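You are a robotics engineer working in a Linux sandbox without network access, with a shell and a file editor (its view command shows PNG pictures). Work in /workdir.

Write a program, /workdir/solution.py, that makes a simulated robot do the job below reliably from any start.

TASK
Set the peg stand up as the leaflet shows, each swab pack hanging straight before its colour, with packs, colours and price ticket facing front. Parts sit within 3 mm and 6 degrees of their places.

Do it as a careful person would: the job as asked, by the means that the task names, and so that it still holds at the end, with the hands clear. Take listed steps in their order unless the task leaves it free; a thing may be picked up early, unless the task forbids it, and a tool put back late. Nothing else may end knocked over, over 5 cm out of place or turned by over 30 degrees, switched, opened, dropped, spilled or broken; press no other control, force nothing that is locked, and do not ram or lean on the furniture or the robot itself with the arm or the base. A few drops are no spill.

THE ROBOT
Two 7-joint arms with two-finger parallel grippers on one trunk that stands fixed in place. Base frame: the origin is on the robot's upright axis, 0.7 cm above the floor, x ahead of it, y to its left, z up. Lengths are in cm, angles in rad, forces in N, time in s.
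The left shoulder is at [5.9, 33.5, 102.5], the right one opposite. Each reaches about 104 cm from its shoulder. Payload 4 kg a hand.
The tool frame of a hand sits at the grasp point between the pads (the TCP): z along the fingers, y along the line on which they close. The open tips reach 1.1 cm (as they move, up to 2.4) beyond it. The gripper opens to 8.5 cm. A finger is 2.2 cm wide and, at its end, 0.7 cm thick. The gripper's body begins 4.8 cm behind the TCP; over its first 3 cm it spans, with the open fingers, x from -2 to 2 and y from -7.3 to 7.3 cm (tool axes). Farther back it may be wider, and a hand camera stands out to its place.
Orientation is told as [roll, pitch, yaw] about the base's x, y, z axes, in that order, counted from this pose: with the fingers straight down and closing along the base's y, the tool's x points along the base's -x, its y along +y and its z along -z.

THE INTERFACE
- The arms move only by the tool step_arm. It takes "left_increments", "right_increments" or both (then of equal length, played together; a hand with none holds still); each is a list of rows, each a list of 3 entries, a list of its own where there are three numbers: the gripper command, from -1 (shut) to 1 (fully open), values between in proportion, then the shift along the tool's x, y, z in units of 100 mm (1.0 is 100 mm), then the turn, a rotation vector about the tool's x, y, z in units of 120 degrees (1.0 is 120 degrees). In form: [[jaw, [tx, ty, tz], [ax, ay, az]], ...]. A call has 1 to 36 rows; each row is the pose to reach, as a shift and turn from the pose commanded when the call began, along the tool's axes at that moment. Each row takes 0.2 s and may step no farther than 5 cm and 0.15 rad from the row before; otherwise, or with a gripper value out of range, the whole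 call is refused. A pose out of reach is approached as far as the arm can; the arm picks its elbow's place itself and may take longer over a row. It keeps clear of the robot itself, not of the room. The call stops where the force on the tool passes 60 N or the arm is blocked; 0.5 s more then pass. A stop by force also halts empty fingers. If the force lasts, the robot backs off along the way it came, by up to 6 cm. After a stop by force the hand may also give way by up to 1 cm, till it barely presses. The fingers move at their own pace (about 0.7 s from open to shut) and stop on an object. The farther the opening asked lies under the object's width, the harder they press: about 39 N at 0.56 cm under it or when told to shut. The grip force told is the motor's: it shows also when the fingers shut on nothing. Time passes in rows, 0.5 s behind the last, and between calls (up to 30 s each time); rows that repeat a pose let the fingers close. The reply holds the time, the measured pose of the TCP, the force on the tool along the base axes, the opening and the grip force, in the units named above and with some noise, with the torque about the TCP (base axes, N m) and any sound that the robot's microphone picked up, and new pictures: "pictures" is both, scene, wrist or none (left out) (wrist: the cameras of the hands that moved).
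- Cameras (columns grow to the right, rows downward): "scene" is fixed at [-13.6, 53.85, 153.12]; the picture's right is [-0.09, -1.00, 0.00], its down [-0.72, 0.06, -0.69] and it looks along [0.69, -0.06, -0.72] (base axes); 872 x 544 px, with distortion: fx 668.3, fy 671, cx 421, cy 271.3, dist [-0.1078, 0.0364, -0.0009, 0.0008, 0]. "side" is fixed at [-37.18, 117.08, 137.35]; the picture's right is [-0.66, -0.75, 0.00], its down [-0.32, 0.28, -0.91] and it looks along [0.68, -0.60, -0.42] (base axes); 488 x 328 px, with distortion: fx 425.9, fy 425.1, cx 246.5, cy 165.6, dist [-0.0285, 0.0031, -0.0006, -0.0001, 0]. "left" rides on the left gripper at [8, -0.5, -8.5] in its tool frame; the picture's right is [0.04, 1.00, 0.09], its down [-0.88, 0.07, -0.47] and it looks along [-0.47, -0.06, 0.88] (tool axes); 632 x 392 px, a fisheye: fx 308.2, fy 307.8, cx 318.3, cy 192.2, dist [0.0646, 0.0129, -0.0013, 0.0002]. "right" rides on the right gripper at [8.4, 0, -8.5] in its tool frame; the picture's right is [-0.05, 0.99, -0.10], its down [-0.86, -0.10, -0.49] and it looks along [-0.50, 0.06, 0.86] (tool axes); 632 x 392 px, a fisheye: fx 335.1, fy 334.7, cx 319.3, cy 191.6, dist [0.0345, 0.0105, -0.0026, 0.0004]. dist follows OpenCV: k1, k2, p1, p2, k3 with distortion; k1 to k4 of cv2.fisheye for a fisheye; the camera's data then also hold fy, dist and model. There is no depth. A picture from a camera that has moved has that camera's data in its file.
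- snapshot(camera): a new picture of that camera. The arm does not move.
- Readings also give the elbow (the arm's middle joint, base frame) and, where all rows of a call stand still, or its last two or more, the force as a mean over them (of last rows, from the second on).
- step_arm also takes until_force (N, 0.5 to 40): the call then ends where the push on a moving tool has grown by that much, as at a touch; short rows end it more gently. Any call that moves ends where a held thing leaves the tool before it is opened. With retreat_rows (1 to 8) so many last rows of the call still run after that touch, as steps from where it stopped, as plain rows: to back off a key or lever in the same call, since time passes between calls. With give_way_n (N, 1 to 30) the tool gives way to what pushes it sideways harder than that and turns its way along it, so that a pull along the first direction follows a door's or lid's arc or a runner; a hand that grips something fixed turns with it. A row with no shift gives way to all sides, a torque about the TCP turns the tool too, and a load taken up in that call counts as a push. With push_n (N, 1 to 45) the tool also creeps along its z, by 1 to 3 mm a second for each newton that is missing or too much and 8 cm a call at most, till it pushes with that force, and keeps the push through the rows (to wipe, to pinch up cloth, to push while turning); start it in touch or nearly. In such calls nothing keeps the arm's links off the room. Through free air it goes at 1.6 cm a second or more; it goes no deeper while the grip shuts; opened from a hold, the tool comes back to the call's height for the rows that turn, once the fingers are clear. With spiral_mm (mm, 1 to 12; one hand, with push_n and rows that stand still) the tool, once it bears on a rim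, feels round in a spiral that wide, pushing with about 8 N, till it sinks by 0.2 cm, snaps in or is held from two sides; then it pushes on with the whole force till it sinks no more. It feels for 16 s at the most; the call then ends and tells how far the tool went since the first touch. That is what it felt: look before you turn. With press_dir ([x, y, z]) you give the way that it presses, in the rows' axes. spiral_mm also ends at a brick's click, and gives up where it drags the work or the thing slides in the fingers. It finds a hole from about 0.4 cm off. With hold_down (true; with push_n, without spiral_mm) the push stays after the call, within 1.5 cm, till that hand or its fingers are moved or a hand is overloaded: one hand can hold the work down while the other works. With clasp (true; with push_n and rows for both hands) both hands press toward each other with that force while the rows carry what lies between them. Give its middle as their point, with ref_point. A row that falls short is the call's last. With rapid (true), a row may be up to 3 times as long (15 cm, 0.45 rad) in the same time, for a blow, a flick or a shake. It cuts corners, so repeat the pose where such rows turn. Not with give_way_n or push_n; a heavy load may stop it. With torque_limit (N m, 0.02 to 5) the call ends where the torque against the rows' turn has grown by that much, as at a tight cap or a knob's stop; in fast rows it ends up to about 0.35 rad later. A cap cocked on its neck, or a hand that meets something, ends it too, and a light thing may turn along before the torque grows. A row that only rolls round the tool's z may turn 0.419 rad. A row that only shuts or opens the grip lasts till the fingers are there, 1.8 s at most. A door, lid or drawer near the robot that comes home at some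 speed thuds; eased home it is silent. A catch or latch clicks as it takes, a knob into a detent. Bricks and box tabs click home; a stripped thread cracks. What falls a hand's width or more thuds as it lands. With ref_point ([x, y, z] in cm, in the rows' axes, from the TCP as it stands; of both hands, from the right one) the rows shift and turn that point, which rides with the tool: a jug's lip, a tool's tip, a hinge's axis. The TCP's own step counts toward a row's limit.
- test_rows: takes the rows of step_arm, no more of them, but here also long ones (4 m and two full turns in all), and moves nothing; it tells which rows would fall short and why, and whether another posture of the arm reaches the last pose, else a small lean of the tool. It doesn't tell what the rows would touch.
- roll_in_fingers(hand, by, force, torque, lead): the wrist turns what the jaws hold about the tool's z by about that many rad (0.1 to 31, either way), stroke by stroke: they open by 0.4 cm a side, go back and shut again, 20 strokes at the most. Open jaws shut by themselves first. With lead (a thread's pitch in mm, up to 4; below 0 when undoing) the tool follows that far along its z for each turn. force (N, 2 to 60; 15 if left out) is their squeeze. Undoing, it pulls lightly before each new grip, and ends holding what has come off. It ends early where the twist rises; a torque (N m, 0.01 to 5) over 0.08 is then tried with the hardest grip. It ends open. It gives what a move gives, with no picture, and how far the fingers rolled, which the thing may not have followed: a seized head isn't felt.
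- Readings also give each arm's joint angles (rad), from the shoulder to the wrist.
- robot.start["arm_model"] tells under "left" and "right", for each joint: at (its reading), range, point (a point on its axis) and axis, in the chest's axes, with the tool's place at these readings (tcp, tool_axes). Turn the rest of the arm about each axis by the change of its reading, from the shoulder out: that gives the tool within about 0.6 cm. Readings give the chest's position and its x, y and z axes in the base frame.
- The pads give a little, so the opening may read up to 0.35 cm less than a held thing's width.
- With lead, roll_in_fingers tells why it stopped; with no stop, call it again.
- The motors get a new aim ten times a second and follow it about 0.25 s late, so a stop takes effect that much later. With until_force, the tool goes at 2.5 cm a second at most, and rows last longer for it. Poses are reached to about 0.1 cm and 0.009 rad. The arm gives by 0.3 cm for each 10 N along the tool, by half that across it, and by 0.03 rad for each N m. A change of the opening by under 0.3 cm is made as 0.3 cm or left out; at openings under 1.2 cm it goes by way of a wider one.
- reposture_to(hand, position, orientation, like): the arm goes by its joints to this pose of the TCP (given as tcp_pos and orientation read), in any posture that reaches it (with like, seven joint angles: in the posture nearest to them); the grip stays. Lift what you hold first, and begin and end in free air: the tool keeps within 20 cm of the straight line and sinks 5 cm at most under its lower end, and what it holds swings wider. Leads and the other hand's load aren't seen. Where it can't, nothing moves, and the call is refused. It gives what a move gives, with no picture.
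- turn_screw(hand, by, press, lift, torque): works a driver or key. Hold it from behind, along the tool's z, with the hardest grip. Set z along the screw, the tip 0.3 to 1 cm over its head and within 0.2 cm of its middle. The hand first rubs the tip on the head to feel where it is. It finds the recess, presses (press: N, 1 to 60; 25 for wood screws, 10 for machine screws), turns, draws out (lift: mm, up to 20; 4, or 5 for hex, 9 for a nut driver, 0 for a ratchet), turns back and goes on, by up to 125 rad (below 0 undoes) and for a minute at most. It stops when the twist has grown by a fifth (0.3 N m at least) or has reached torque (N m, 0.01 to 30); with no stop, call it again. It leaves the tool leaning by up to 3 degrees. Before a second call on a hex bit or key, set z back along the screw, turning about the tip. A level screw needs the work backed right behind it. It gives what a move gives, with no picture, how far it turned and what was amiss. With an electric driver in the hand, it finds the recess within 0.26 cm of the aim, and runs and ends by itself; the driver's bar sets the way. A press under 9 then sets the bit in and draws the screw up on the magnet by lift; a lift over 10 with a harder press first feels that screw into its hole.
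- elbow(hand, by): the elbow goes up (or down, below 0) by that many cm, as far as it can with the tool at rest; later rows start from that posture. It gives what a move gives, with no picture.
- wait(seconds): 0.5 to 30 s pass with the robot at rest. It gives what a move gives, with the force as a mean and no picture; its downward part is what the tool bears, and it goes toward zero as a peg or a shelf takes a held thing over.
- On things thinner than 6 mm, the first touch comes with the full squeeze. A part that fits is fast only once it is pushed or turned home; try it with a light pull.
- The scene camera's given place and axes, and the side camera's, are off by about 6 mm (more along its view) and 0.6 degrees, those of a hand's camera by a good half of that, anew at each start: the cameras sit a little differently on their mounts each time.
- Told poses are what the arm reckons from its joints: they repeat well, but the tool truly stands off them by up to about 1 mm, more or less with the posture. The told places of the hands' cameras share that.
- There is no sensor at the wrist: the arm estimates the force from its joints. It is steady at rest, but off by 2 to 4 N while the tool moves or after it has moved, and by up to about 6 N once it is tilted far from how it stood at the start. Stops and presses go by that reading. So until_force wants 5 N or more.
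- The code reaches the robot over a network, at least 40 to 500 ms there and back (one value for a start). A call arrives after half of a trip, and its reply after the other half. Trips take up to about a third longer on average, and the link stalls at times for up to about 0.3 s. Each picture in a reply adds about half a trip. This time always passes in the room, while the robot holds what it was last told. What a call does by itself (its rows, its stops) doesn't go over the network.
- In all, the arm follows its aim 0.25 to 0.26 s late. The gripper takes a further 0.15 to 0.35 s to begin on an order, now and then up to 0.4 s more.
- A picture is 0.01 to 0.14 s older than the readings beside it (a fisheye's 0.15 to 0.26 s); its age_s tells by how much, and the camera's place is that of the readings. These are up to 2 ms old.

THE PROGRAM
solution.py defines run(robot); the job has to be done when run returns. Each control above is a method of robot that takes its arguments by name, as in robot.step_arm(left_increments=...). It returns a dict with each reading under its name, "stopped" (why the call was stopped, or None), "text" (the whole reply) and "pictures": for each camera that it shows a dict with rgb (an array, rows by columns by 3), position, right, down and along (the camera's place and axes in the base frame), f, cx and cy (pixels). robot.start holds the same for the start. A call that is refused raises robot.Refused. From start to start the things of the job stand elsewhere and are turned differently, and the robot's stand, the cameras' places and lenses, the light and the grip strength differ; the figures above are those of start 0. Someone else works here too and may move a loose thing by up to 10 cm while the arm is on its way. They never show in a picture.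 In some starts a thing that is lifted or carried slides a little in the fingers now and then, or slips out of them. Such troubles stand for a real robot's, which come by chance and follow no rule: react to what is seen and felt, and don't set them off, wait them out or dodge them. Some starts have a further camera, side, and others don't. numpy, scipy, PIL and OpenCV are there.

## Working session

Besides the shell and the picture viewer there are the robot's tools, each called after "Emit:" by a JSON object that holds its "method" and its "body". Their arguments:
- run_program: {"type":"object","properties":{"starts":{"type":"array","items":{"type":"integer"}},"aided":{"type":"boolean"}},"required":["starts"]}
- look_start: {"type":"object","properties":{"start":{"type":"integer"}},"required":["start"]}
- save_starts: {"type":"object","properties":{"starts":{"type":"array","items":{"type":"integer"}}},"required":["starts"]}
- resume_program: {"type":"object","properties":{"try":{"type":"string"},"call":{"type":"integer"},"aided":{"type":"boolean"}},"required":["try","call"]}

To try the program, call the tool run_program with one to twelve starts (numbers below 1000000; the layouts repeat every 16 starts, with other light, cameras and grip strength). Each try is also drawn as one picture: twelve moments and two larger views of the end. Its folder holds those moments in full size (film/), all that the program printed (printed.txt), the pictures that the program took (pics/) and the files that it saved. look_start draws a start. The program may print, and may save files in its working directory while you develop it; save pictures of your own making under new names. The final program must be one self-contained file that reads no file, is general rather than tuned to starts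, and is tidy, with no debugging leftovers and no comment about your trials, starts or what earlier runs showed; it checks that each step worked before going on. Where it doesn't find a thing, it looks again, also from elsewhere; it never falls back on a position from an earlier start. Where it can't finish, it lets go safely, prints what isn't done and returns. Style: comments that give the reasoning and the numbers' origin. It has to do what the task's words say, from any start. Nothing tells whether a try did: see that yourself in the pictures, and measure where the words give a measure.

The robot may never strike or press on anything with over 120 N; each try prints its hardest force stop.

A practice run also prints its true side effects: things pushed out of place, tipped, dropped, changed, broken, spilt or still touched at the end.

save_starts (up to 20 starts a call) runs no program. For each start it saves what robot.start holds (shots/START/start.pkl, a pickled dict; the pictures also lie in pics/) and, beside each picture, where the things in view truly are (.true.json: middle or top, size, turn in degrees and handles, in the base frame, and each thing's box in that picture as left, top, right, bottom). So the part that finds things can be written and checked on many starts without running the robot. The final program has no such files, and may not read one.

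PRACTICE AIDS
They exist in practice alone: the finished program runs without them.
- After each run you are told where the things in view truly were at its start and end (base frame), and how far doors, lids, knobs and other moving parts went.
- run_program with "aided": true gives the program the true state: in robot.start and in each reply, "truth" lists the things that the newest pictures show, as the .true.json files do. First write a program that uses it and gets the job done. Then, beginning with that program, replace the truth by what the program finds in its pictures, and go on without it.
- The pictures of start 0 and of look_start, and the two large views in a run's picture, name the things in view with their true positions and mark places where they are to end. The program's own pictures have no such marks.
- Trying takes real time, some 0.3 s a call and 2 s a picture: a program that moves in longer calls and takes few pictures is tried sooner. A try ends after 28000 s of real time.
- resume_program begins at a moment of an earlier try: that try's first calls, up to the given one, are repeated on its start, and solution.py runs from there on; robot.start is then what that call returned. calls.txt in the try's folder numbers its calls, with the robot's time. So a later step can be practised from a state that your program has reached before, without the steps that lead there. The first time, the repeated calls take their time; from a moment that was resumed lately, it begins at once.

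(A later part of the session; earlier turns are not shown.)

```bash
cd /workdir && wc -l src/*.py && cat src/f_job.py
```

```text
     6 src/0_head.py
   158 src/a_geom.py
   109 src/b_models.py
    94 src/c_find.py
    67 src/c_fit.py
   147 src/c_vision.py
   166 src/d_arm.py
   339 src/e_bench.py
   892 src/f_job.py
    46 src/x1.py
    31 src/x2.py
    18 src/x3.py
    43 src/x_base.py
    72 src/z_dev.py
  2188 total
# ---------------------------------------------------------------- taking and holding

SPARE = 0.8     # the jaws come to a part, and leave it, at least this much wider than it is
# Free places to stand a part on, in front of the rail and the foot and on the bench at the left.
RESTS = ((-25, -10), (-12, -10), (3, -10), (-45, -4), (-45, 8))
# The hands meet over the board in easy reach of both: over the bare foot, or beside the stand.
MEETINGS = ((0, -5, 26), (20, -10, 26))
WITHDRAWN = 20              # so far back from there the right hand can turn, clear of the left


class Grasp:
    """A way to hold a part: the tool's pose in the part's frame and the width between the pads.

    The hand comes from, and goes to, a pose that lies by back along the fingers. The jaws are
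    asked for squeeze less than the width; from 0.56 cm on that is their full force. The
    tips may reach by grazes below the part. A rough grasp only serves to pick up what has fallen;
    a snug one is shaped to just pass the packs that already hang.
    """

    def __init__(self, tips, fingers, camera, width, cost=0.0, squeeze=0.8, back=5.5, grazes=0, rough=False, snug=False):
        self.pose = frame(tips, fingers, camera) @ shift(z=-tip_reach(width))
        self.width, self.cost, self.shut, self.back = width, cost, max(width - squeeze, 0), back
        self.grazes, self.rough, self.snug = grazes, rough, snug

    def hand(self):
        """The open hand on its way to the part, in the part's frame."""
        hand = hand_boxes(self.width + SPARE)
        return hand.at(self.pose @ shift(z=-self.grazes)) + hand.at(self.pose @ shift(z=-self.back))


def leaning(side, degrees):
    """The fingers' direction when the hand leans so far from the part's top toward that side."""
    return -Z * np.cos(np.radians(degrees)) - side * np.sin(np.radians(degrees))


def grasps(part, scale):
    """The ways to hold a part."""
    wide, thick, high = part.size
    if part.kind == "pack":
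        # Lightly by the blister's sides: that spares the card, and the camera sees hole and peg.
        return [Grasp((0, -1.45, high - 5.55), leaning(-Y, 12), Y, 4.4 * scale, squeeze=0.3, back=8, snug=True)]
    if part.kind == "panel":
        # By a tooth, as near the middle as lets the camera look past the end at the slot.
        return [Grasp((wide / 2 - 6) * side + (high - 3.4) * Z, -Z, side, thick) for side in (X, -X)]
    if part.kind == "ticket":
        # By an end, leaning outward, so that the hand passes under and beside the hanging packs.
        return [Grasp((wide / 2 - 1.05) * side + (high - 1.25) * Z, leaning(side, lean), Z, thick,
                      (65 - lean) / 15, back=3.5, snug=True) for side in (X, -X) for lean in (55, 60, 65)]
    # A hook may lie any way. The tips go as far past its middle as peg and bench allow.
    by_faces = [Grasp(-past * side + up * scale * Z, leaning(side, lean),
                      camera * np.cross(Y, leaning(side, lean)), thick, cost)
                for side in (X, -X) for camera in (1, -1)
                for lean, past, up, cost in ((0, 0, 1.7, 0), (0, 0, 2.9, 1.5), (45, -0.15, 1.8, 1),
                                             (60, 0.15, 2.35, 1.5), (90, 0.55, 2.7, 2),
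                                             (110, 0.3, 2.9, 2.5), (130, -0.05, 2.9, 3))]
    by_sides = [Grasp((0, y, up * scale), leaning(-Y, lean), camera * np.cross(X, leaning(-Y, lean)), wide, 1)
                for lean, y, up in ((0, -0.5, 1.7), (45, -0.2, 1.9), (135, -0.2, 1.9)) for camera in (1, -1)]
    return by_faces + by_sides


def rough_grasps(part, scale):
    """The ways to pick up a part that has fallen: a flat one gently, across its width."""
    wide, thick, high = part.size
    if part.kind == "pack":
        # By the blister; face down, by the card where the blister stiffens it, which may be askew.
        return [Grasp((0, y, up * scale), skewed @ leaning(side, lean), camera * skewed @ np.cross(X, leaning(side, lean)),
                      width * np.cos(skew), abs(lean - 90) / 30 + abs(up - 5.8) / 3 + 6 * abs(skew), squeeze=0.25, rough=True)
                for lean in (50, 70, 90, 110, 130) for up in (4.6, 5.8, 7, 7.8)[2 * (lean > 120):] for camera in (1, -1)
                for corner in [1.1 * abs(np.cos(np.radians(lean)))]
                for side, y, width, skew in [(-Y, -0.35 - corner, 4.4 * scale, 0)]
                + [(Y, corner - 0.9 - 1.4 * abs(skew), 5.6 * scale, skew) for skew in (-0.25, 0, 0.25)]
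                for skewed in [turn(skew * Z)[:3, :3]]]
    if part.kind == "ticket":
        return [Grasp((x, -side * thick / 2, high / 2), -side * Y, camera * X, high, 0.5 * (x == 0), squeeze=0.55, grazes=0.35, rough=True)
                for x in (-3.5, 0, 3.5) for side in (1, -1) for camera in (1, -1)]
    if part.kind == "hook":
        # Where its block is hemmed in, it is lifted out by the peg, from whatever side is free.
        return [Grasp(scale * (along * PEG[1] + (1 - along) * PEG[0]) + 0.5 * np.cos(lean) ** 4 * fingers, fingers,
                      camera * np.cross(np.cross(side, Y), fingers), 2 * PEG_RADIUS, abs(lean), rough=True)
                for around in np.radians(np.arange(0, 360, 22.5)) for side in [turn(around * Y)[:3, 2]]
                for lean in (-0.6, -0.3, 0, 0.3, 0.6, 1, QUARTER) for fingers in [np.sin(lean) * Y - np.cos(lean) * side]
                for along in (0.45, 0.85) for camera in (1, -1)]
    # The panel is wider than the jaws, so the fingers go into the notches beside a tooth.
    return [Grasp((x * scale / 2, 0, NOTCH_FLOOR * scale + 1.35 + abs(lean - 90) / 70) + 0.4 * leaning(side, lean), leaning(side, lean),
                  camera * np.cross(X, leaning(side, lean)), (NOTCHES[2] - NOTCH_WIDTH) * scale, abs(lean - 90) / 15,
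                  grazes=0.35 + abs(lean - 90) / 50, rough=True)
            for x in NOTCHES[::2] for side in (Y, -Y) for lean in (70, 90, 110, 125) for camera in (1, -1)]


def helper_grasps(part, scale):
    """The ways in which the other hand holds such a part while it is taken anew."""
    wide, thick, high = part.size
    if part.kind == "pack":
        return [Grasp(scale * (x * side + (0, -0.7, up)), leaning(side, lean), camera * np.cross(Y, leaning(side, lean)),
                      thick, squeeze=0.3)
                for side in (X, -X) for camera in (1, -1) for lean, x, up in ((90, 0, 1.6), (135, 0, 2))]
    inset, leans = (2.2, (45, 75)) if part.kind == "ticket" else (3.5, (90,))
    return [Grasp((wide / 2 - inset) * side + part.middle, leaning(side, lean), camera * Z, thick)
            for side in (X, -X) for camera in (1, -1) for lean in leans]


class Handler(Bench):
    """Takes parts, watches them in the fingers and lets them go."""

    def __init__(self, robot):
        super().__init__(robot)
        self.grasp = None       # how the load is held
        self.gripped = None     # the load's pose in the tool frame when it was last known for sure
        self.origins = {}       # where each kind of part was first taken from
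        self.missed = []        # the tool's poses at the grips that failed
        self.dragged = []       # from where, and which way, things were dragged: once is enough

    def effort(self, T, grasp, but=None):
        """How awkward it is to have a part at T in this grasp; infinite if it can't be done."""
        tools = [T @ grasp.pose @ shift(z=-back) for back in (0, grasp.back)]
        if tools[0][2, 2] > 0.1:
            return np.inf
        strain = max(self.arm.posture(tool)[1] for tool in tools)
        if strain > 3:
            return np.inf
        packs = [thing for thing in self.built if grasp.snug and thing.part.kind == "pack"]
        around = self.obstacles(but, *packs) + (self.kit.leaflet + self.kit.ground).at(self.board)
        room = grasp.hand().at(T).gap(around)
        return strain + 0.3 / room if room > 0.12 else np.inf

    def taking(self, thing, T, grasp):
        """The cost of taking the thing at T with this grasp, which is shunned if it has failed there."""
        tool = T @ grasp.pose
        misses = sum(norm((tool - other)[:3, 3]) < 1 and tool[:3, 2] @ other[:3, 2] > 0.97 for other in self.missed)
        return np.inf if misses and grasp.rough else grasp.cost + self.effort(T, grasp, thing) + 2 * misses

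    def plan(self, thing, goals):
        """The cheapest way to one of the goals: its cost, the first grasp, and the pose in which
        to put the thing down if it has to be taken anew on the way (only hooks stand firmly)."""
        options = grasps(thing.part, self.kit.scale)
        first = np.array([self.taking(thing, thing.pose, grasp) for grasp in options])
        onward = last = np.array([min(self.effort(T, grasp, thing) for T in goals) for grasp in options])
        log("plan", first, "\n     ", last)  #dev
        rests = self.rests(thing) if thing.part.kind == "hook" and (first + last).min() > 5 else []
        if rests:
            table = np.array([[grasp.cost / 2 + self.effort(T, grasp, thing) for grasp in options] for T in rests])
            for _ in range(2):
                via = table + (table + onward).min(1, keepdims=True) + 1
                onward = np.minimum(last, via.min(0))
        best = np.argmin(first + onward)
        rest = rests[via[:, best].argmin()] if onward[best] < last[best] else None
        log("chosen", best, (first + onward)[best], None if rest is None else (inv(self.board) @ rest)[:3].round(1).tolist())  #dev
        return (first + onward)[best], options[best], rest

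    def rests(self, thing):
        """Poses in which the thing could be put down, at the two places with the most room."""
        around, places = self.obstacles(thing), np.array(RESTS) * self.kit.scale
        places = sorted((self.board @ shift(*place, self.kit.floor(place)) for place in places),
                        key=lambda T: -min(Boxes(T, (1, 1, 1)).gap(around), 2.5))[:2]
        stances = [stance for stance, _ in thing.part.stances[:4]]
        if thing.part.kind != "hook":
            stances += [thing.part.resting(turn(QUARTER * axis)) for axis in (X, -X)]
        poses = [T @ turn(angle * Z) @ stance for T in places for stance in stances
                 for angle in np.radians(np.arange(0, 360, 45))]
        return [T for T in poses if thing.part.solid.at(T).gap(around) > 0.7]

    def grip(self, thing, grasp, doubt=0.05):
        """Grip the thing, whose place is known to about doubt, checking that it is there."""
        arm, part, around = self.arm, thing.part, self.obstacles(thing)
        tool = thing.pose @ grasp.pose
        spares = (SPARE,) if grasp.rough and part.kind == "panel" else (2.0, 1.5, 1.1, SPARE)
        spare = max(spares, key=lambda s: min(hand_boxes(grasp.width + s).at(tool).gap(around), s / 2))
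        arm.grip(grasp.width + spare)
        self.go(tool @ shift(z=-grasp.back))
        view = self.look()
        T, share = refine(part, [view], thing.pose, around, (doubt,) * 3 + (doubt / 15,) * 3, part.middle)
        report(self, "hover", Thing(part, T), [view], share, cover(part, [view], T[None]), spare, (T - thing.pose)[:3, 3])  #dev
        if share * cover(part, [view], T[None])[0] < 0.06:
            raise Failed("it is no longer where it was seen")
        tool = T @ grasp.pose
        self.missed.append(tool)
        if grasp.grazes:
            arm.line(tool @ shift(z=0.8), step=0.2, until_force=6)
            depth = (inv(tool) @ arm.tool)[2, 3]
            there = depth > -0.6
            log("grazed", apply(inv(tool), arm.tool[:3, 3]))  #dev
            # The tips swing forward as they close; pressed down hard, they would drag the board.
            arm.follow(arm.aim @ shift(z=np.clip(0.35 - depth, tip_reach(arm.opening) - tip_reach(grasp.width), 0)))
        else:
            there = arm.line(tool, until_force=10)
        if not there:
            raise Failed("the fingers met something on their way to it")
        arm.grip(grasp.shut)
        log("gripped", arm.opening, grasp.width, arm.force)  #dev
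        self.grasp, self.gripped = grasp, shift(z=(inv(arm.tool) @ tool)[2, 3]) @ inv(grasp.pose)
        if self.empty() or arm.opening > grasp.width + 0.4:
            raise Failed("the fingers did not close on it")
        self.missed.pop()
        (self.built if thing in self.built else self.loose).remove(thing)
        self.origins.setdefault(part.name, T)
        self.load = Thing(part, self.gripped)
        self.load.place = thing.place

    def take(self, thing, grasp, lift):
        """Grip the thing and lift it; from under the pegs it is drawn forward."""
        stand = sum((other.solid for other in self.built), NO_BOXES)
        before_stand = thing in self.loose and apply(inv(self.board), thing.middle)[1] < PANEL_Y
        self.grip(thing, grasp)

        def clear_above(out):
            body = self.body().at(pose(-out * self.board[:3, 1]) @ self.arm.aim)
            return all(body.at(shift(z=up)).gap(stand) > 0.5 for up in range(1, 20, 2))

        out = next(filter(clear_above, range(12)), 0) if before_stand else 0
        out and log("out", out)  #dev
        way = [pose(up * Z - out * self.board[:3, 1]) @ self.arm.aim for up in (0.3, lift)]
        if not self.arm.line(shift(z=0.3) @ self.arm.aim, *way, until_force=20):
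            raise Failed("it did not lift freely")
        self.check_load()

    def empty(self):
        """Whether the jaws have reached the opening asked, which a part between them prevents."""
        return self.arm.opening < self.grasp.shut + 0.08

    def check_load(self, hanging=True):
        """See how the load lies in the fingers, where it can only slide and turn along the pads.

        A hook or pack that hangs freely may have slid down, a pack may have been turned, and a
        panel that is held flat may droop. Each guess but the first has to fit clearly better.
        """
        view, part = self.look(), self.load.part
        guesses = [(self.gripped, 0), (self.load.pose, 0.05)]
        if hanging and part.kind in ("hook", "pack"):
            guesses += [(pose(-down * view.tool[2, :3]) @ self.load.pose, 0.09) for down in (0.5, 1, 1.5, 2)]
        if part.kind == "pack":
            guesses += [(turn(angle * Y) @ self.load.pose, 0.12) for angle in (-0.3, -0.15, 0.15, 0.3, 0.45)]
        if self.grasp.rough and part.kind == "panel":
            guesses += [(self.gripped @ turn(droop * X, (part.size[2] - 0.7) * Z), 0.05) for droop in np.arange(-2, 2, 0.08)]
        found = []
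        for start, handicap in guesses:
            x, share = fit(part, [view], lambda x: view.tool @ nudge(x) @ start,
                           (0.2, 0.05, 0.2, 0.003, 0.05, 0.003), (16, 12, 8, 5, 3, 2), self.obstacles())
< truncated lines 254-610 >
... tells how low they hang.
        """
        # The ticket comes from the front, under the packs.
        self.go(foot.pose @ place @ shift(0, -2.3 * (self.load.part.kind == "ticket"), 3.5) @ self.grasp.pose)
        self.measure(foot, [self.look()])
        tool = foot.pose @ place @ self.grasp.pose
        self.arm.follow(shift(z=2.3) @ tool)
        self.look()  #dev
        if self.arm.line(shift(z=-1) @ tool, step=0.2, until_force=12):
            raise Failed("it was not felt to touch the foot")
        log("tap", self.arm.tool[2, 3] - tool[2, 3], self.arm.force)  #dev
        self.gripped = self.load.pose = inv(self.grasp.pose) @ shift(z=tool[2, 3] - self.arm.tool[2, 3])

    def seat(self, base, home):
        """Lower the load into its slot or notch, which has 0.1 cm of play.

        Tilted, with one corner first, it only has to be right across the slot. That corner then
        feels for the slot's end, and the rest is turned down after it.
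        """
        arm, part, k = self.arm, self.load.part, self.kit.scale
        hook = part.kind == "hook"
        depth, rise, press = np.multiply(SEATS[part.kind], (k, 1, 1))
        legs = HOOK_SLOT * k * hook         # a hook's legs reach this far below the bridge that sits
        side = np.sign(apply(self.grasp.pose, (2, 0, -10))[0]) * (-1 if hook else 1)
        corner, inset = np.array([side * part.size[0] / 2, 0, legs]), 0.45 * rise

        def at(x, y, z, tilt=1):
            """The tool's pose with the leading corner so far from its corner of the opening."""
            return self.holding(base.pose @ home @ shift(side * x, y, depth + z)
                                @ turn(tilt * side * rise / part.size[0] * Y, corner))

        def corners():
            """How far the two lower corners are from their places."""
            both = np.array([corner, corner * (-1, 1, 1)])
            return apply(inv(base.pose @ home) @ self.held().pose, both) - both

        def now(tag, *more):  #dev
            log(tag, *more, ((corners()[0] - depth * Z) * (side, 1, 1)).round(2), round(corners()[1, 2] - depth, 2), (arm.force @ self.board[:3, :3]).round(1))  #dev

        if hook:
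            self.go(at(-inset, -3, legs + 2.5))
            self.check_load()
            self.arm.follow(at(-inset, 0, legs + 2.3))
        else:
            self.tap(base, home @ shift(0, -0.35 - part.size[1], depth))
        for y in (0, 0.06, -0.06, 0.12, -0.12, 0.2, -0.2):
            self.arm.follow(at(-inset, 0, legs + 0.8))
            self.measure(base, [self.check_load()])
            self.arm.follow(at(-inset, y, legs + 0.5))
            if not arm.line(at(-inset, y, -rise / 2), step=0.2, until_force=6):
                now("blocked", y)  #dev
                continue
            now("entered", y)  #dev
            wall = 0
            if not arm.line(at(press, y, -rise / 2), step=0.12, until_force=6):
                wall = side * corners()[0, 0]
            now("slid", wall)  #dev
            arm.line(at(wall + min(press, 0.25), y, -0.6 * rise, 0), step=0.15, angle=0.04)
            now("upright")  #dev
            arm.line(at(wall, y, -0.9 * depth, 0), at(wall, y, -depth - 1.5, 0), step=0.2, until_force=8)
            now("home")  #dev
            self.check_load(hanging=False)
            now("seen")  #dev
            if corners()[:, 2].max() < 0.5:
                return
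            self.arm.follow(shift(z=depth + legs + 0.5 - corners()[:, 2].min()) @ arm.aim)
        raise Failed("it did not go in")

    # -- packs

    def on_peg(self, y, drop):
        """A hanging pack's pose in the hook's frame, with its hole by drop under the peg's axis."""
        k = self.kit.scale
        height = np.interp(-y, -PEG[:, 1] * k, PEG[:, 2] * k) - drop
        return shift(0, y, height) @ turn(PACK_LEAN * X) @ shift(z=-PACK_HOLE * k)

    def hanging(self, hook, y, drop):
        """The same in the base frame, but square to the board however the hook is turned."""
        T = hook.pose @ self.on_peg(y, drop)
        return turn(rotvec(self.board @ inv(hook.pose)), apply(T, PACK_HOLE * self.kit.scale * Z)) @ T

    def thread(self, hook):
        """Bring the pack's hole over the peg, as far as its place."""
        k, pack = self.kit.scale, self.load
        tip = PEG[1, 1] * k

        def at(y, drop):
            return self.holding(self.hanging(hook, y, drop))

        def advance(y, drop):
            """A peg that misses the hole is hardly felt, but it rocks back and turns the pack."""
            before, merit = pack.pose, pack.merit
            went = self.arm.line(at(y, drop), step=0.3, angle=0.04, until_force=6)
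            log("thread", went, self.arm.force @ self.board[:3, :3])  #dev
            with contextlib.suppress(Failed):
                self.measure(hook, [self.check_load(hanging=False)])
                hole = apply(inv(hook.pose) @ self.held().pose, PACK_HOLE * k * Z)
                log("hole", hole[1] - y, norm(rotvec(inv(before) @ pack.pose)), pack.merit / merit)  #dev
                return went and hole[1] > y - 0.9 and norm(rotvec(inv(before) @ pack.pose)) < 0.1 and pack.merit > 0.4 * merit

        self.go(at(tip - 3, -5))            # from higher up, the camera has the whole hook in view
        if not self.measure(hook, [self.check_load()]):
            self.note_fallen(hook)
            self.set_aside()
            raise Failed("its hook is no longer there")
        for drop in (0, 0.25, -0.25):
            self.arm.follow(at(tip - 2.5, drop), at(tip - 1, drop))
            self.measure(hook, [self.check_load()])
            if norm(rotvec(pack.pose @ self.grasp.pose)) > 0.17:
                self.arm.follow(at(tip - 3, drop))
                self.set_aside()
                raise Failed("it has turned in the fingers")
            self.arm.follow(at(tip - 0.5, drop))
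            if advance(tip + 1.7, drop) and advance(PACK_Y * k, drop):
                return
            self.arm.line(pose(-4.5 * self.board[:3, 1]) @ self.arm.aim, step=0.5)
        raise Failed("its hole did not go over the peg")

    def hang(self, hook):
        """Lower the threaded pack till the peg bears it."""
        k = self.kit.scale
        poses = [self.hanging(hook, PACK_Y * k, drop) for drop in (0.1, HOLE_PLAY * k + 0.1)]
        self.arm.line(*map(self.holding, poses), step=0.15, angle=0.04)
        log("lowered", self.arm.force @ self.board[:3, :3])  #dev

    # -- the steps

    def arrived(self):
        """Whether the load is within a peg's free length of the place that it is meant for."""
        if self.load.place is None:
            return False
        base, home = self.load.place
        return norm(apply(base.pose @ home, self.load.part.middle) - self.held().middle) < 3

    def install(self, name, attempt):
        """Fetch such a part, unless it is in the hand, and leave it at its place."""
        places = self.places(name)
        goals = [base.pose @ home for base, home in places]
        if not self.load:
            self.fetch(name, goals, attempt // 2)
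        if self.grasp.rough:
            self.hand_over(goals[0])
        self.load.place = min(places, key=lambda place: self.effort(place[0].pose @ place[1], self.grasp))
        base, home = self.load.place
        if self.load.part.kind == "pack":
            if not self.arrived():
                self.thread(base)
            self.hang(base)
        else:
            self.seat(base, home)
        self.release(self.built)
        self.undone.update(PANEL)
        if len(places) == 1:                # that was the last one, so other sightings were false
            self.loose = [thing for thing in self.loose if thing.part.name != name]

    def review(self, thing):
        """Look at a thing on the stand; gives how far it is shifted and turned from its place."""
        (base, home), part, k = thing.place, thing.part, self.kit.scale
        pack = part.kind == "pack"
        anchor, target = PACK_HOLE * k * Z * pack, apply(base.pose @ home, 0.8 * part.size[2] * Z)
        # Weight keeps a pack plumb. From the front its edges are lost against its stripe.
        doubt = (0.2, 0.3, 0.15, 0.01, 0.015, 0.08) if pack else (0.2, 0.2, 0.3, 0.03, 0.04, 0.08)
        front = 0.05 if pack else -0.5
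        for aside, distance in ((0.45, 18), (0.2, 22)):
            views = self.look_at(target, [self.board[:3, :3] @ (x, front, 1) for x in (aside, -aside)], distance)
            if not views:
                continue
            self.measure(base, views)
            place = self.hanging(base, PACK_Y * k, HOLE_PLAY * k) if pack else base.pose @ home
            guesses = {"pack": [shift(y=y) for y in (-2, -1, 1)], "panel": [turn(a * X) for a in (-ROCKING, ROCKING)]}
            fits = [refine(part, views, place @ guess, self.obstacles(thing), doubt, anchor, (14, 10, 7, 5, 3, 2))
                    for guess in [np.eye(4)] + guesses.get(part.kind, [shift(z=0.7), shift(z=1.4)])]
            T, share = max(fits, key=lambda fitted: fitted[1] + 0.05 * (fitted is fits[0]))
            off = inv(place) @ T
            report(self, "review", Thing(part, T), views, share, cover(part, views, T[None]), (apply(off, anchor) - anchor).round(2), np.degrees(rotvec(off)).round(1))  #dev
            if share > (0.14 if pack else 0.25):
                thing.pose = T
                if part.kind == "panel":
                    self.stripes = stripes(views, T, k)
                return apply(off, anchor) - anchor, rotvec(off)
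        self.note_fallen(thing)
        raise Failed("it is not seen at its place")

    def note_fallen(self, thing):
        """Have the thing, and all that it bore, looked for on the bench under where it last was."""
        self.built = [other for other in self.built if other is not thing]
        for borne in [other for other in self.built if other.place[0] is thing]:
            self.note_fallen(borne)
        self.loose.append(Thing(thing.part, shift(z=self.board[2, 3] - thing.pose[2, 3]) @ thing.pose))
        self.fell[thing.part.name] = thing.pose[:3, 0]
        self.undone.update(item for item in sum(STEPS, []) if item[0] == thing.part.name)

    def recover(self):
        """Get the hand clear after a step went wrong, and note it if the load is gone."""
        arm = self.arm
        if self.load and self.empty():
            (self.built.append if self.arrived() else self.note_fallen)(self.held())
            self.load = None
        if not self.load:
            arm.grip(arm.opening + SPARE * (self.grasp is not None and arm.opening < self.grasp.width + 0.5))
        elif self.load.part.kind == "pack" and self.arrived():
            return                          # it is on its peg, and would lift the hook out
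        self.arm.follow(shift(z=4) @ arm.aim)
        if self.load and self.load.part.kind == "hook":
            self.set_aside()                # a new grip undoes any slide that the camera missed

    def in_place(self, thing, leeway):
        """Whether a thing on the stand is seen to sit right.

        The task allows 0.3 cm and 0.1 rad. Slots and notches hold their parts that well once they
        are down, except that the panel's lean shifts the hooks by 0.17 cm for each 0.01 rad.
        A pack is free to slide along its peg and to turn.
        """
        shifted, turned = map(abs, self.review(thing))
        if thing.part.kind == "pack":
            return shifted[1] < 0.2 * leeway and turned[2] < 0.05 * leeway
        if thing.part.kind == "panel" and len(self.built) > 1:
            return turned[0] < 0.009 * leeway
        return shifted[2] < 0.4 and turned.max() < 0.1

    def correct(self, thing):
        """Right a laden panel; take any other thing in the hand, to be placed anew."""
        log("AGAIN")  #dev
        if thing.part.kind == "panel" and len(self.built) > 1:
            self.square_up()
        else:
            self.take(thing, thing.grasp, 0.3 if thing.part.kind == "pack" else 4)

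    def settle(self, name, count):
        """See to it that the count-th part of this name sits in its place; False if that fails."""
        for attempt in range(ATTEMPTS):
            if name.endswith("pack") and len(self.on_stand("hook")) < len(NOTCHES):
                break
            try:
                log("=====", name, attempt)  #dev
                if self.load or len(self.on_stand(name)) < count:
                    self.install(name, attempt)
                elif name == "panel" and attempt == 0 and len(self.built) > 1:
                    self.square_up()
                thing = self.on_stand(name)[:count][-1]
                if self.in_place(thing, 1 + 0.1 * attempt):
                    checkpoint(self, "s%d" % len(self.built))  #dev
                    return len(self.on_stand(name)) >= count
                if attempt < ATTEMPTS - 1:
                    self.correct(thing)
            except (Failed, self.robot.Refused) as trouble:
                print(f"{name}: {trouble}")
                log("TROUBLE", name, trouble)  #dev
                with contextlib.suppress(Failed, self.robot.Refused):
                    self.recover()
                if isinstance(trouble, Hopeless):
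                    break
        with contextlib.suppress(Failed, self.robot.Refused):
            self.leave()
        if self.load:
            raise Failed(f"the {name} could not be put down")
        return False

    def leave(self):
        """Put down what is still held, and lift the hand clear."""
        if self.load and self.empty():
            self.recover()
        elif self.load and self.arrived():
            self.release(self.built)
        elif self.load:
            self.set_aside()
        self.arm.follow(self.arm.within_reach(shift(z=5) @ self.arm.aim))

    def go_through(self):
        """Take the steps in turn, as far as their parts get on to the stand."""
        for step in STEPS:
            for item in step:
                if item in self.undone and self.settle(*item):
                    self.undone.discard(item)
            if any(len(self.on_stand(name)) < count for name, count in step):
                self.setbacks += 1
                return

    def run(self):
        # The left hand does the job. The right one draws in, out of the left wrist's way.
        self.helper.follow(self.helper.within_reach(shift(y=-20, z=3) @ self.helper.aim))
        self.find_board()
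        checkpoint(self, "board")  #dev
        for _ in range(ROUNDS):
            if self.setbacks < 2:
                self.go_through()


def run(robot):
    job = Job(robot)
    _D['job'] = job  #dev
    try:
        job.run()
    except (Failed, robot.Refused) as trouble:
        print(f"Stopped: {trouble}")
    with contextlib.suppress(Failed, robot.Refused):
        job.leave()
    undone = sorted({name for name, _ in job.undone})
    print("Not done: " + ", ".join(undone) if undone else "The peg stand is set up.")
```

```bash
cd /workdir && sed -n 252,615p src/f_job.py
```

```text
        """The load as it stands in the base frame."""
        thing = Thing(self.load.part, self.arm.tool @ self.load.pose)
        thing.place, thing.grasp = self.load.place, self.grasp
        return thing

    def release(self, things):
        """Open the fingers and draw them back; the load joins that list of things."""
        things.append(self.held())
        things is self.built and self.look()  #dev
        self.arm.grip(self.grasp.width + SPARE)
        self.load = None
        self.arm.follow(self.arm.aim @ shift(z=-self.grasp.back))
        return things[-1]

    def put_down(self, T):
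        """Lower the load at T till it is felt to stand, and let go."""
        self.go(self.holding(shift(z=3.5) @ T))
        with contextlib.suppress(Failed):
            self.check_load()
        self.arm.line(self.holding(shift(z=2) @ T), self.holding(shift(z=-1.5) @ T), step=0.2, until_force=6)
        return self.release(self.loose)

    def set_aside(self):
        """Put the load down at a free place or back in its holder, upright if that can be done."""
        part = self.load.part
        options = [(self.effort(T, self.grasp) - 2 * T[2, 2], T) for T in self.rests(self.load)]
        if part.kind != "hook" and not self.grasp.rough:
            options += [(self.effort(T, self.grasp) - 9, T) for T in self.origins[part.name] @ [np.eye(4), turn(np.pi * Z)]]
        cost, T = min(options, key=cost_of, default=(np.inf, None))
        if not np.isfinite(cost):
            raise Failed("there is no room to put it down")
        return self.put_down(T)

    # -- parts that have fallen

    def way_up(self, thing, T):
        """The cost of the best grasp for the fallen thing if it lay at T, and that grasp."""
        return min(((self.taking(thing, T, grasp), grasp) for grasp in rough_grasps(thing.part, self.kit.scale)),
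                   key=cost_of, default=(np.inf, None))

    def drags(self, thing):
        """Ways to slide the fallen thing: the pose of the shut fingers on it, and the shift. First come
        the shortest to where it can be gripped, then those to where it has room to fall flat."""
        part, around = thing.part, self.obstacles(thing) + self.kit.leaflet.at(self.board)
        inside = apply(thing.pose, part.middle + 0.2 * part.size * np.array([0 * X, X, -X, Z, -Z]))
        spots = [spot for column in np.linspace(inside + 3 * Z, inside, axis=1) for spot in column[thing.solid.hold(column)][:1]]
        presses = [(i / 4 + abs(lean) / 40, hand_pose(spot, side, lean) @ shift(z=-tip_reach(0) - abs(lean) / 40))
                   for i, spot in enumerate(spots) for side in range(0, 360, 30) for lean in (0, 25, 45, -25)]
        presses = sorted(((cost + self.arm.posture(T)[1], T) for cost, T in presses), key=cost_of)
        presses = [T for cost, T in presses if cost < 4 and hand_boxes(0).at(T).gap(around) > 0.3]
        lifted, roomy = thing.solid.at(shift(z=0.3)), []

        def pressed(options):
            for cost, steps in sorted(options, key=cost_of):
                for T in presses if np.isfinite(cost) else ():
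                    if all(hand_boxes(0).at(S @ T).gap(around) > 0.3 for S in steps):
                        yield T, steps[-1][:3, 3] + unit(steps[-1][:3, 3])      # the fingers slip a bit

        for length in (2.5, 5, 8, 12):
            options = []
            for way in length * np.array([level(angle) for angle in np.radians(np.arange(0, 360, 30))]) @ self.board[:3, :3].T:
                steps = [pose(share * way) for share in np.linspace(0.2, 1, 5)]
                if (apply(inv(self.board), thing.middle + way)[1] > -12
                        and not any(norm(start - thing.middle) < 1.5 and tried @ unit(way) > 0.8 for start, tried in self.dragged)
                        and min(lifted.at(S).gap(around) for S in steps) > min(lifted.gap(around), 0) - 0.1):
                    options.append((self.way_up(thing, steps[-1] @ thing.pose)[0], steps))
                    roomy.append((length / 10 - min(lifted.at(steps[-1]).gap(around), 2.5), steps))
            yield from pressed(options)
        yield from pressed(roomy)

    def drag(self, thing):
        """Slide a fallen thing into the open, under a light press of the fingertips."""
        arm = self.arm
        for press, way in self.drags(thing):
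            log("drag", way @ self.board[:3, :3], (inv(self.board) @ press)[:3].round(1).tolist())  #dev
            self.dragged.append((thing.middle, unit(way)))
            arm.grip(0)
            self.go(press @ shift(z=-4))
            arm.line(shift(z=0.8) @ press, shift(z=-1.5) @ press, step=0.3, until_force=6)
            arm.line(pose(way) @ arm.aim, step=0.4, push_n=7, press_dir=(-arm.aim[2, :3]).tolist())
            log("dragged", arm.force, (arm.tool - press)[:3, 3] @ self.board[:3, :3])  #dev
            thing.pose = pose(way) @ thing.pose
            return arm.follow(arm.aim @ shift(z=-5))
        raise Failed("there is no way to take it as it lies")

    def meetings(self, helping, onward):
        """Ways to hand the load over with these grasps: the cost, the right hand's pose, and how
        far that hand then rolls. The left one comes from above, the right one from its own side."""
        helper, place = self.helper, apply(self.board, MEETINGS[bool(self.built)])
        rolls = np.radians(np.arange(0, 360, 15))
        for aside, down in itertools.product((-0.4, 0, 0.4), (0, 0.3, 0.6)):
            fingers = level(heading(place - helper.shoulder) + aside) - down * Z
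            tools = [frame(place, fingers, Z) @ turn(roll * Z) for roll in rolls]
            give, take = (np.array([self.effort(T, grasp) if (T @ grasp.pose)[2, 2] < -0.6 else np.inf
                                    for T in tools @ inv(helping.pose)]) for grasp in (self.grasp, onward))
            for i in np.flatnonzero(np.isfinite(give)):
                joints, strain = helper.posture(tools[i])
                if max(strain, helper.posture(tools[i] @ shift(z=-WITHDRAWN))[1]) < 3:
                    for roll, cost in zip(wrap(rolls - rolls[i]), give[i] + strain + take):
                        yield cost + helper.strain(joints + roll * np.eye(7)[6]), tools[i], roll

    def reach_in(self, tool):
        """Turn the right hand well clear of the left, and bring it to this pose along its fingers."""
        helper, clear = self.helper, tool @ shift(z=-WITHDRAWN)
        posture = helper.posture(clear, like=helper.posture(tool)[0])[0]
        if posture is not None:
            helper.reposture(clear, posture)
        if not (helper.is_at(clear) and helper.line(tool @ shift(z=-5))
                and helper.line(tool, until_force=12) and helper.is_at(tool)):
            raise Failed("the right hand did not get to it")

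    def hand_over(self, goal):
        """Have the right hand hold the load and roll it upright, and take it anew for this goal."""
        part, k, helper = self.load.part, self.kit.scale, self.helper
        self.grasp.pose = inv(self.load.pose)
        onwards = [(grasp.cost + self.effort(goal, grasp), grasp) for grasp in grasps(part, k)]
        cost, tool, roll, helping, onward = min(
            ((cost + more, tool, roll, helping, onward)
             for cost, onward in onwards if np.isfinite(cost) for helping in helper_grasps(part, k)
             if helping.hand().gap(self.grasp.hand() + onward.hand()) > 0.4
             for more, tool, roll in self.meetings(helping, onward)), key=cost_of, default=[np.inf] * 5)
        if not np.isfinite(cost):
            raise Failed("the hands can't both hold it")
        log("hand over", cost, np.degrees(roll), (inv(self.board) @ tool)[:3].round(1).tolist())  #dev
        self.go(self.holding(tool @ inv(helping.pose)))
        self.check_load()
        if norm(rotvec(self.load.pose @ self.grasp.pose)) > 0.3:
            raise Failed("it has turned in the fingers")
        parked, joints = helper.tool, helper.joints
        try:
            helper.grip(helping.width + 2.5)
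            self.reach_in(self.held().pose @ helping.pose)
            self.look()  #dev
            helper.grip(helping.shut)
            log("helper", helper.opening, helping.width, helper.force)  #dev
            if helper.opening < helping.shut + 0.08:
                raise Failed("the right hand did not close on it")
            self.guest = hand_boxes(helper.opening).at(helper.tool)
            thing, rolled = self.release(self.loose), pose(helper.aim[:3, 3], tool[:3, :3]) @ turn(roll * Z)
            self.arm.follow(self.arm.aim @ shift(z=-5))
            self.go(rolled @ inv(helping.pose) @ onward.pose @ shift(z=-onward.back - 4))
            helper.follow(rolled)
            thing.pose, self.guest = helper.tool @ inv(helping.pose), hand_boxes(helper.opening).at(helper.tool)
            self.grip(thing, onward, 0.25)
        finally:
            self.dismiss(helping, parked, joints)
        self.check_load()

    def dismiss(self, helping, parked, joints):
        """Send the right hand back. If it is left with the part, it first lowers it to the board."""
        helper = self.helper
        if not self.load and helping.shut + 0.08 < helper.opening < helping.width + 0.5:
            self.arm.grip(self.arm.opening + SPARE)
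            self.arm.follow(self.arm.aim @ shift(z=-9))
            self.go(self.board @ hand_pose(*SURVEY[0]))
            over = self.board @ hand_pose((15, -11, 26) if self.built else MEETINGS[0], 90, 40)
            helper.line(frame(over[:3, 3], over[:3, 2], helper.aim[:3, 0]))
            helper.line(shift(z=self.board[2, 3] - over[2, 3]) @ helper.aim, step=0.5, until_force=8)
        helper.grip(helping.width + 2)
        self.guest = NO_BOXES
        if not helper.is_at(parked):
            helper.line(helper.within_reach(helper.aim @ shift(z=-WITHDRAWN)))
            helper.reposture(parked, joints)

    # -- fetching

    def locate(self, name, skip):
        """A loose thing of this name, seen from near; the whole bench is searched if need be."""
        for again in range(3):
            if again:
                aside = shift(3 * again - 3, 3 * again - 3)
                self.take_stock(self.tour([self.board @ aside @ hand_pose(*view) for view in SURVEY + OUTSKIRTS]))
            # Hooks that lie need the room at the notches most, so they come first.
            known = sorted((thing for thing in self.loose if thing.part.name == name),
                           key=lambda thing: (thing.merit < 0.12, thing.pose[2, 2] > 0.7, round(thing.middle[0])))
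            for i in range(len(known)):
                thing = self.inspect(known[(skip + i) % len(known)])
                if thing:
                    return thing
        raise Hopeless("it was not found")

    def fetch(self, name, goals, skip):
        """Get such a part into the hand, if possible held so that it can go to one of the goals."""
        thing = self.locate(name, skip)
        for _ in range(5):
            cost, grasp, rest = self.plan(thing, goals)
            if not np.isfinite(cost):
                (cost, grasp), rest = self.way_up(thing, thing.pose), None
            if np.isfinite(cost):
                self.take(thing, grasp, 22 if grasp.rough and name == "panel" else 3)   # it may droop
                if rest is None and not (grasp.rough and name == "hook"):
                    return
                thing = self.set_aside() if rest is None else self.put_down(rest)
            elif name == "hook" or thing.pose[2, 2] < 0.8:
                self.drag(thing)
            else:
                raise Failed("there is no way to take it as it stands")
            thing = self.inspect(thing)
            if not thing:
                break
        raise Failed("it did not stay as it was put")


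# ---------------------------------------------------------------- the job

# The leaflet's steps: a part's name, and how many such are then on the stand. Each part that goes
# in shakes the panel, which has to be righted, and that in turn may shift the packs. So the steps
# are gone through till all have been checked since they were last disturbed.
PANEL, TICKET = [("panel", 1)], [("ticket", 1)]
HOOKS, PACKS = [("hook", count) for count in (1, 2, 3)], [(colour + " pack", 1) for colour in COLOURS]
STEPS = (PANEL, HOOKS, PANEL, PACKS, TICKET)
ROUNDS, ATTEMPTS = 5, 5
# The depth of each part's slot or notch; how much higher the trailing corner is held on the way
# in; and how far past its expected place the slot's end is felt for.
SEATS = {"panel": (2.0, 1.4, 0.3), "hook": (1.6, 0.6, 0.2), "ticket": (1.3, 1.5, 0.8)}
ROCKING = 0.05                  # the panel's play of 0.1 cm over its slot's depth
PACK_Y = -2.94                  # a pack's place along its peg, from the leaflet's view from above
PACK_LEAN = np.radians(5)       # a pack hangs so, because the blister's weight is before the card
HOLE_PLAY = 0.4                 # the hole's radius less the peg's


class Job(Handler):
    """Sets the stand up."""

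    def __init__(self, robot):
        super().__init__(robot)
        self.undone, self.setbacks = set(sum(STEPS, [])), 0

    def on_stand(self, name):
        return [thing for thing in self.built if thing.part.name == name]

    def places(self, name):
        """The free places for such a part: the thing that takes it, and its pose in that one's frame."""
        k = self.kit.scale
        if name in ("panel", "ticket"):
            y = PANEL_Y if name == "panel" else TICKET_Y
            return [(Thing(self.kit.foot, self.board), shift(0, y * k, (FOOT_TOP - SEATS[name][0]) * k))]
        panel, hooks = self.built[0], self.on_stand("hook")
        if name == "hook":
            homes = [shift(x * k, 0, (NOTCH_FLOOR - HOOK_SLOT) * k) for x in NOTCHES]
            return [(panel, home) for home in homes
                    if all(norm((panel.pose @ home - hook.pose)[:3, 3]) > 3 for hook in hooks)]
        hooks.sort(key=lambda hook: hook.middle @ panel.pose[:3, 0])
        return [(hooks[self.stripes.index(name.split()[0])], self.on_peg(PACK_Y * k, HOLE_PLAY * k))]

    # -- the panel's lean

    def pivot(self):
        """The point halfway down its slot about which the panel rocks."""
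        return apply(self.built[0].pose, SEATS["panel"][0] / 2 * self.kit.scale * Z)

    def lean(self):
        """How far the panel leans back."""
        return self.built[0].pose[:3, 2] @ self.board[:3, 1]

    def rocked(self, angle):
        """The turn that leans the panel back by this angle."""
        return turn(-angle * self.board[:3, 0], self.pivot())

    def note_rocking(self, angle):
        rocking = self.rocked(angle)
        for thing in self.built:
            if thing.part.kind != "ticket":
                thing.pose = rocking @ thing.pose

    def measure(self, base, views):
        """Bring up to date the pose of the thing that takes a part; False if it isn't seen.

        The board is loose on the bench, and the panel rocks in its slot with all that it bears. So
        the fit starts from several places or leans, of which the last known is favoured.
        """
        part = base.part
        others = sum((thing.solid for thing in self.loose + self.built if thing is not base),
                     self.held().solid if self.load else NO_BOXES)
        if part.kind == "hook":
            fits = [self.fit_hook(base, views, others, lean) for lean in (self.lean(), *ROCKING * np.linspace(-1.2, 1.6, 8))]
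        elif part.kind == "panel":
            fits = [refine(part, views, self.rocked(lean - self.lean()) @ base.pose,
                           others + self.kit.foot.boxes.at(self.board), (0.02, 0.05, 0.02, 0.01, 1e-4, 0.003))
                    for lean in (self.lean(), *ROCKING * np.linspace(-1, 1, 7))]
        else:
            fits = [refine(part, views, base.pose @ shift(x, y), others, (0.1, 0.1, 0.01, 1e-4, 1e-4, 0.003))
                    for x in (0, -0.5, 0.5) for y in (0, -0.8, -0.4, 0.4, 0.8)]
        T, share = max(fits, key=lambda fitted: fitted[1] + 0.12 * (fitted is fits[0]))
        report(self, "base", Thing(base.part, T), views, share)  #dev
        if share < 0.35:
            return False
        if part.kind != "foot":
            top = apply(T, 2 * part.middle if part.kind == "panel" else HOOK_SLOT * Z) - self.pivot()
            self.note_rocking(top @ self.board[:3, 1] / top[2] - self.lean())
        elif norm((T - self.board)[:3, 3]) > 0.25:      # more than the foot's play between its stops
            log("BOARD MOVED", (inv(self.board) @ T)[:3, 3])  #dev
            for thing in self.built:
                thing.pose = T @ inv(self.board) @ thing.pose
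            self.board = T
        base.pose = T
        return True

    def fit_hook(self, hook, views, others, lean):
        """A hook's pose in its notch with the panel at about this lean, and the share that fits.

        The kit's sizes give the peg's height better than pictures from above do, so a rise is
        fitted only to take up the camera's own error. Under a pack the hook tips in its play.
        """
        k = self.kit.scale
        tipped = turn(ROCKING * any(thing.place[0] is hook for thing in self.built) * X, HOOK_SLOT * k * Z)

        def place(x):
            return (self.board @ self.built[0].place[1] @ turn(-(lean + x[0]) * X, SEATS["panel"][0] / 2 * k * Z)
                    @ hook.place[1] @ shift(x[1], 0, x[2]) @ turn(x[3] * Z) @ tipped)

        x, share = fit(hook.part, views, place, (0.012, 0.1, 0.1, 0.02), (8, 5, 3, 2), others)
        return place(x * (1, 1, 0, 1)), share

    def square_up(self):
        """Lean the panel back between open fingers, and let it come upright again.

        That levers its lower edge against the slot's front wall, so that the packs' weight finds
        no play in which to tip it forward.
        """
        panel, k, arm = self.built[0], self.kit.scale, self.arm
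        play, (_, thick, high) = 0.7, panel.part.size
        options = [Grasp(NOTCHES[2] / 2 * k * side + (high - 1.1) * Z, -Z, side, thick + 2 * play) for side in (X, -X)]
        over = min(options, key=lambda grasp: arm.posture(panel.pose @ grasp.pose)[1])
        arm.grip(over.width)
        self.go(shift(z=3) @ panel.pose @ over.pose)
        self.measure(panel, [self.look()])
        if not arm.line(panel.pose @ over.pose, step=0.4, until_force=6):
            raise Failed("the fingers did not go over the panel")
        upright, back = self.rocked(-self.lean()) @ panel.pose @ over.pose, self.board[:3, 1]
        # Without packs the panel may stay leaning back, so the other finger follows it forward.
        arm.line(*[pose(y * back) @ upright for y in (ROCKING * high + play + 0.1, 0.25 - play, 0)], step=0.12)
        self.note_rocking(-self.lean())
        self.undone.update(PACKS)
        arm.follow(shift(z=4) @ upright)

    # -- panel, hooks and ticket

    def tap(self, foot, place):
        """Stand the load on its lower edge at this place on the foot, as one squares a deck of cards.

        The camera sees panel and ticket edge on and can't tell if they have slid or sagged. The
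        touch turns them level between the pads and tells how low they hang.
        """
        # The ticket comes from the front, under the packs.
        self.go(foot.pose @ place @ shift(0, -2.3 * (self.load.part.kind == "ticket"), 3.5) @ self.grasp.pose)
        self.measure(foot, [self.look()])
        tool = foot.pose @ place @ self.grasp.pose
        self.arm.follow(shift(z=2.3) @ tool)
        self.look()  #dev
        if self.arm.line(shift(z=-1) @ tool, step=0.2, until_force=12):
            raise Failed("it was not felt to touch the foot")
        log("tap", self.arm.tool[2, 3] - tool[2, 3], self.arm.force)  #dev
        self.gripped = self.load.pose = inv(self.grasp.pose) @ shift(z=tool[2, 3] - self.arm.tool[2, 3])

    def seat(self, base, home):
        """Lower the load into its slot or notch, which has 0.1 cm of play.

        Tilted, with one corner first, it only has to be right across the slot. That corner then
        feels for the slot's end, and the rest is turned down after it.
        """
        arm, part, k = self.arm, self.load.part, self.kit.scale
        hook = part.kind == "hook"
        depth, rise, press = np.multiply(SEATS[part.kind], (k, 1, 1))
```

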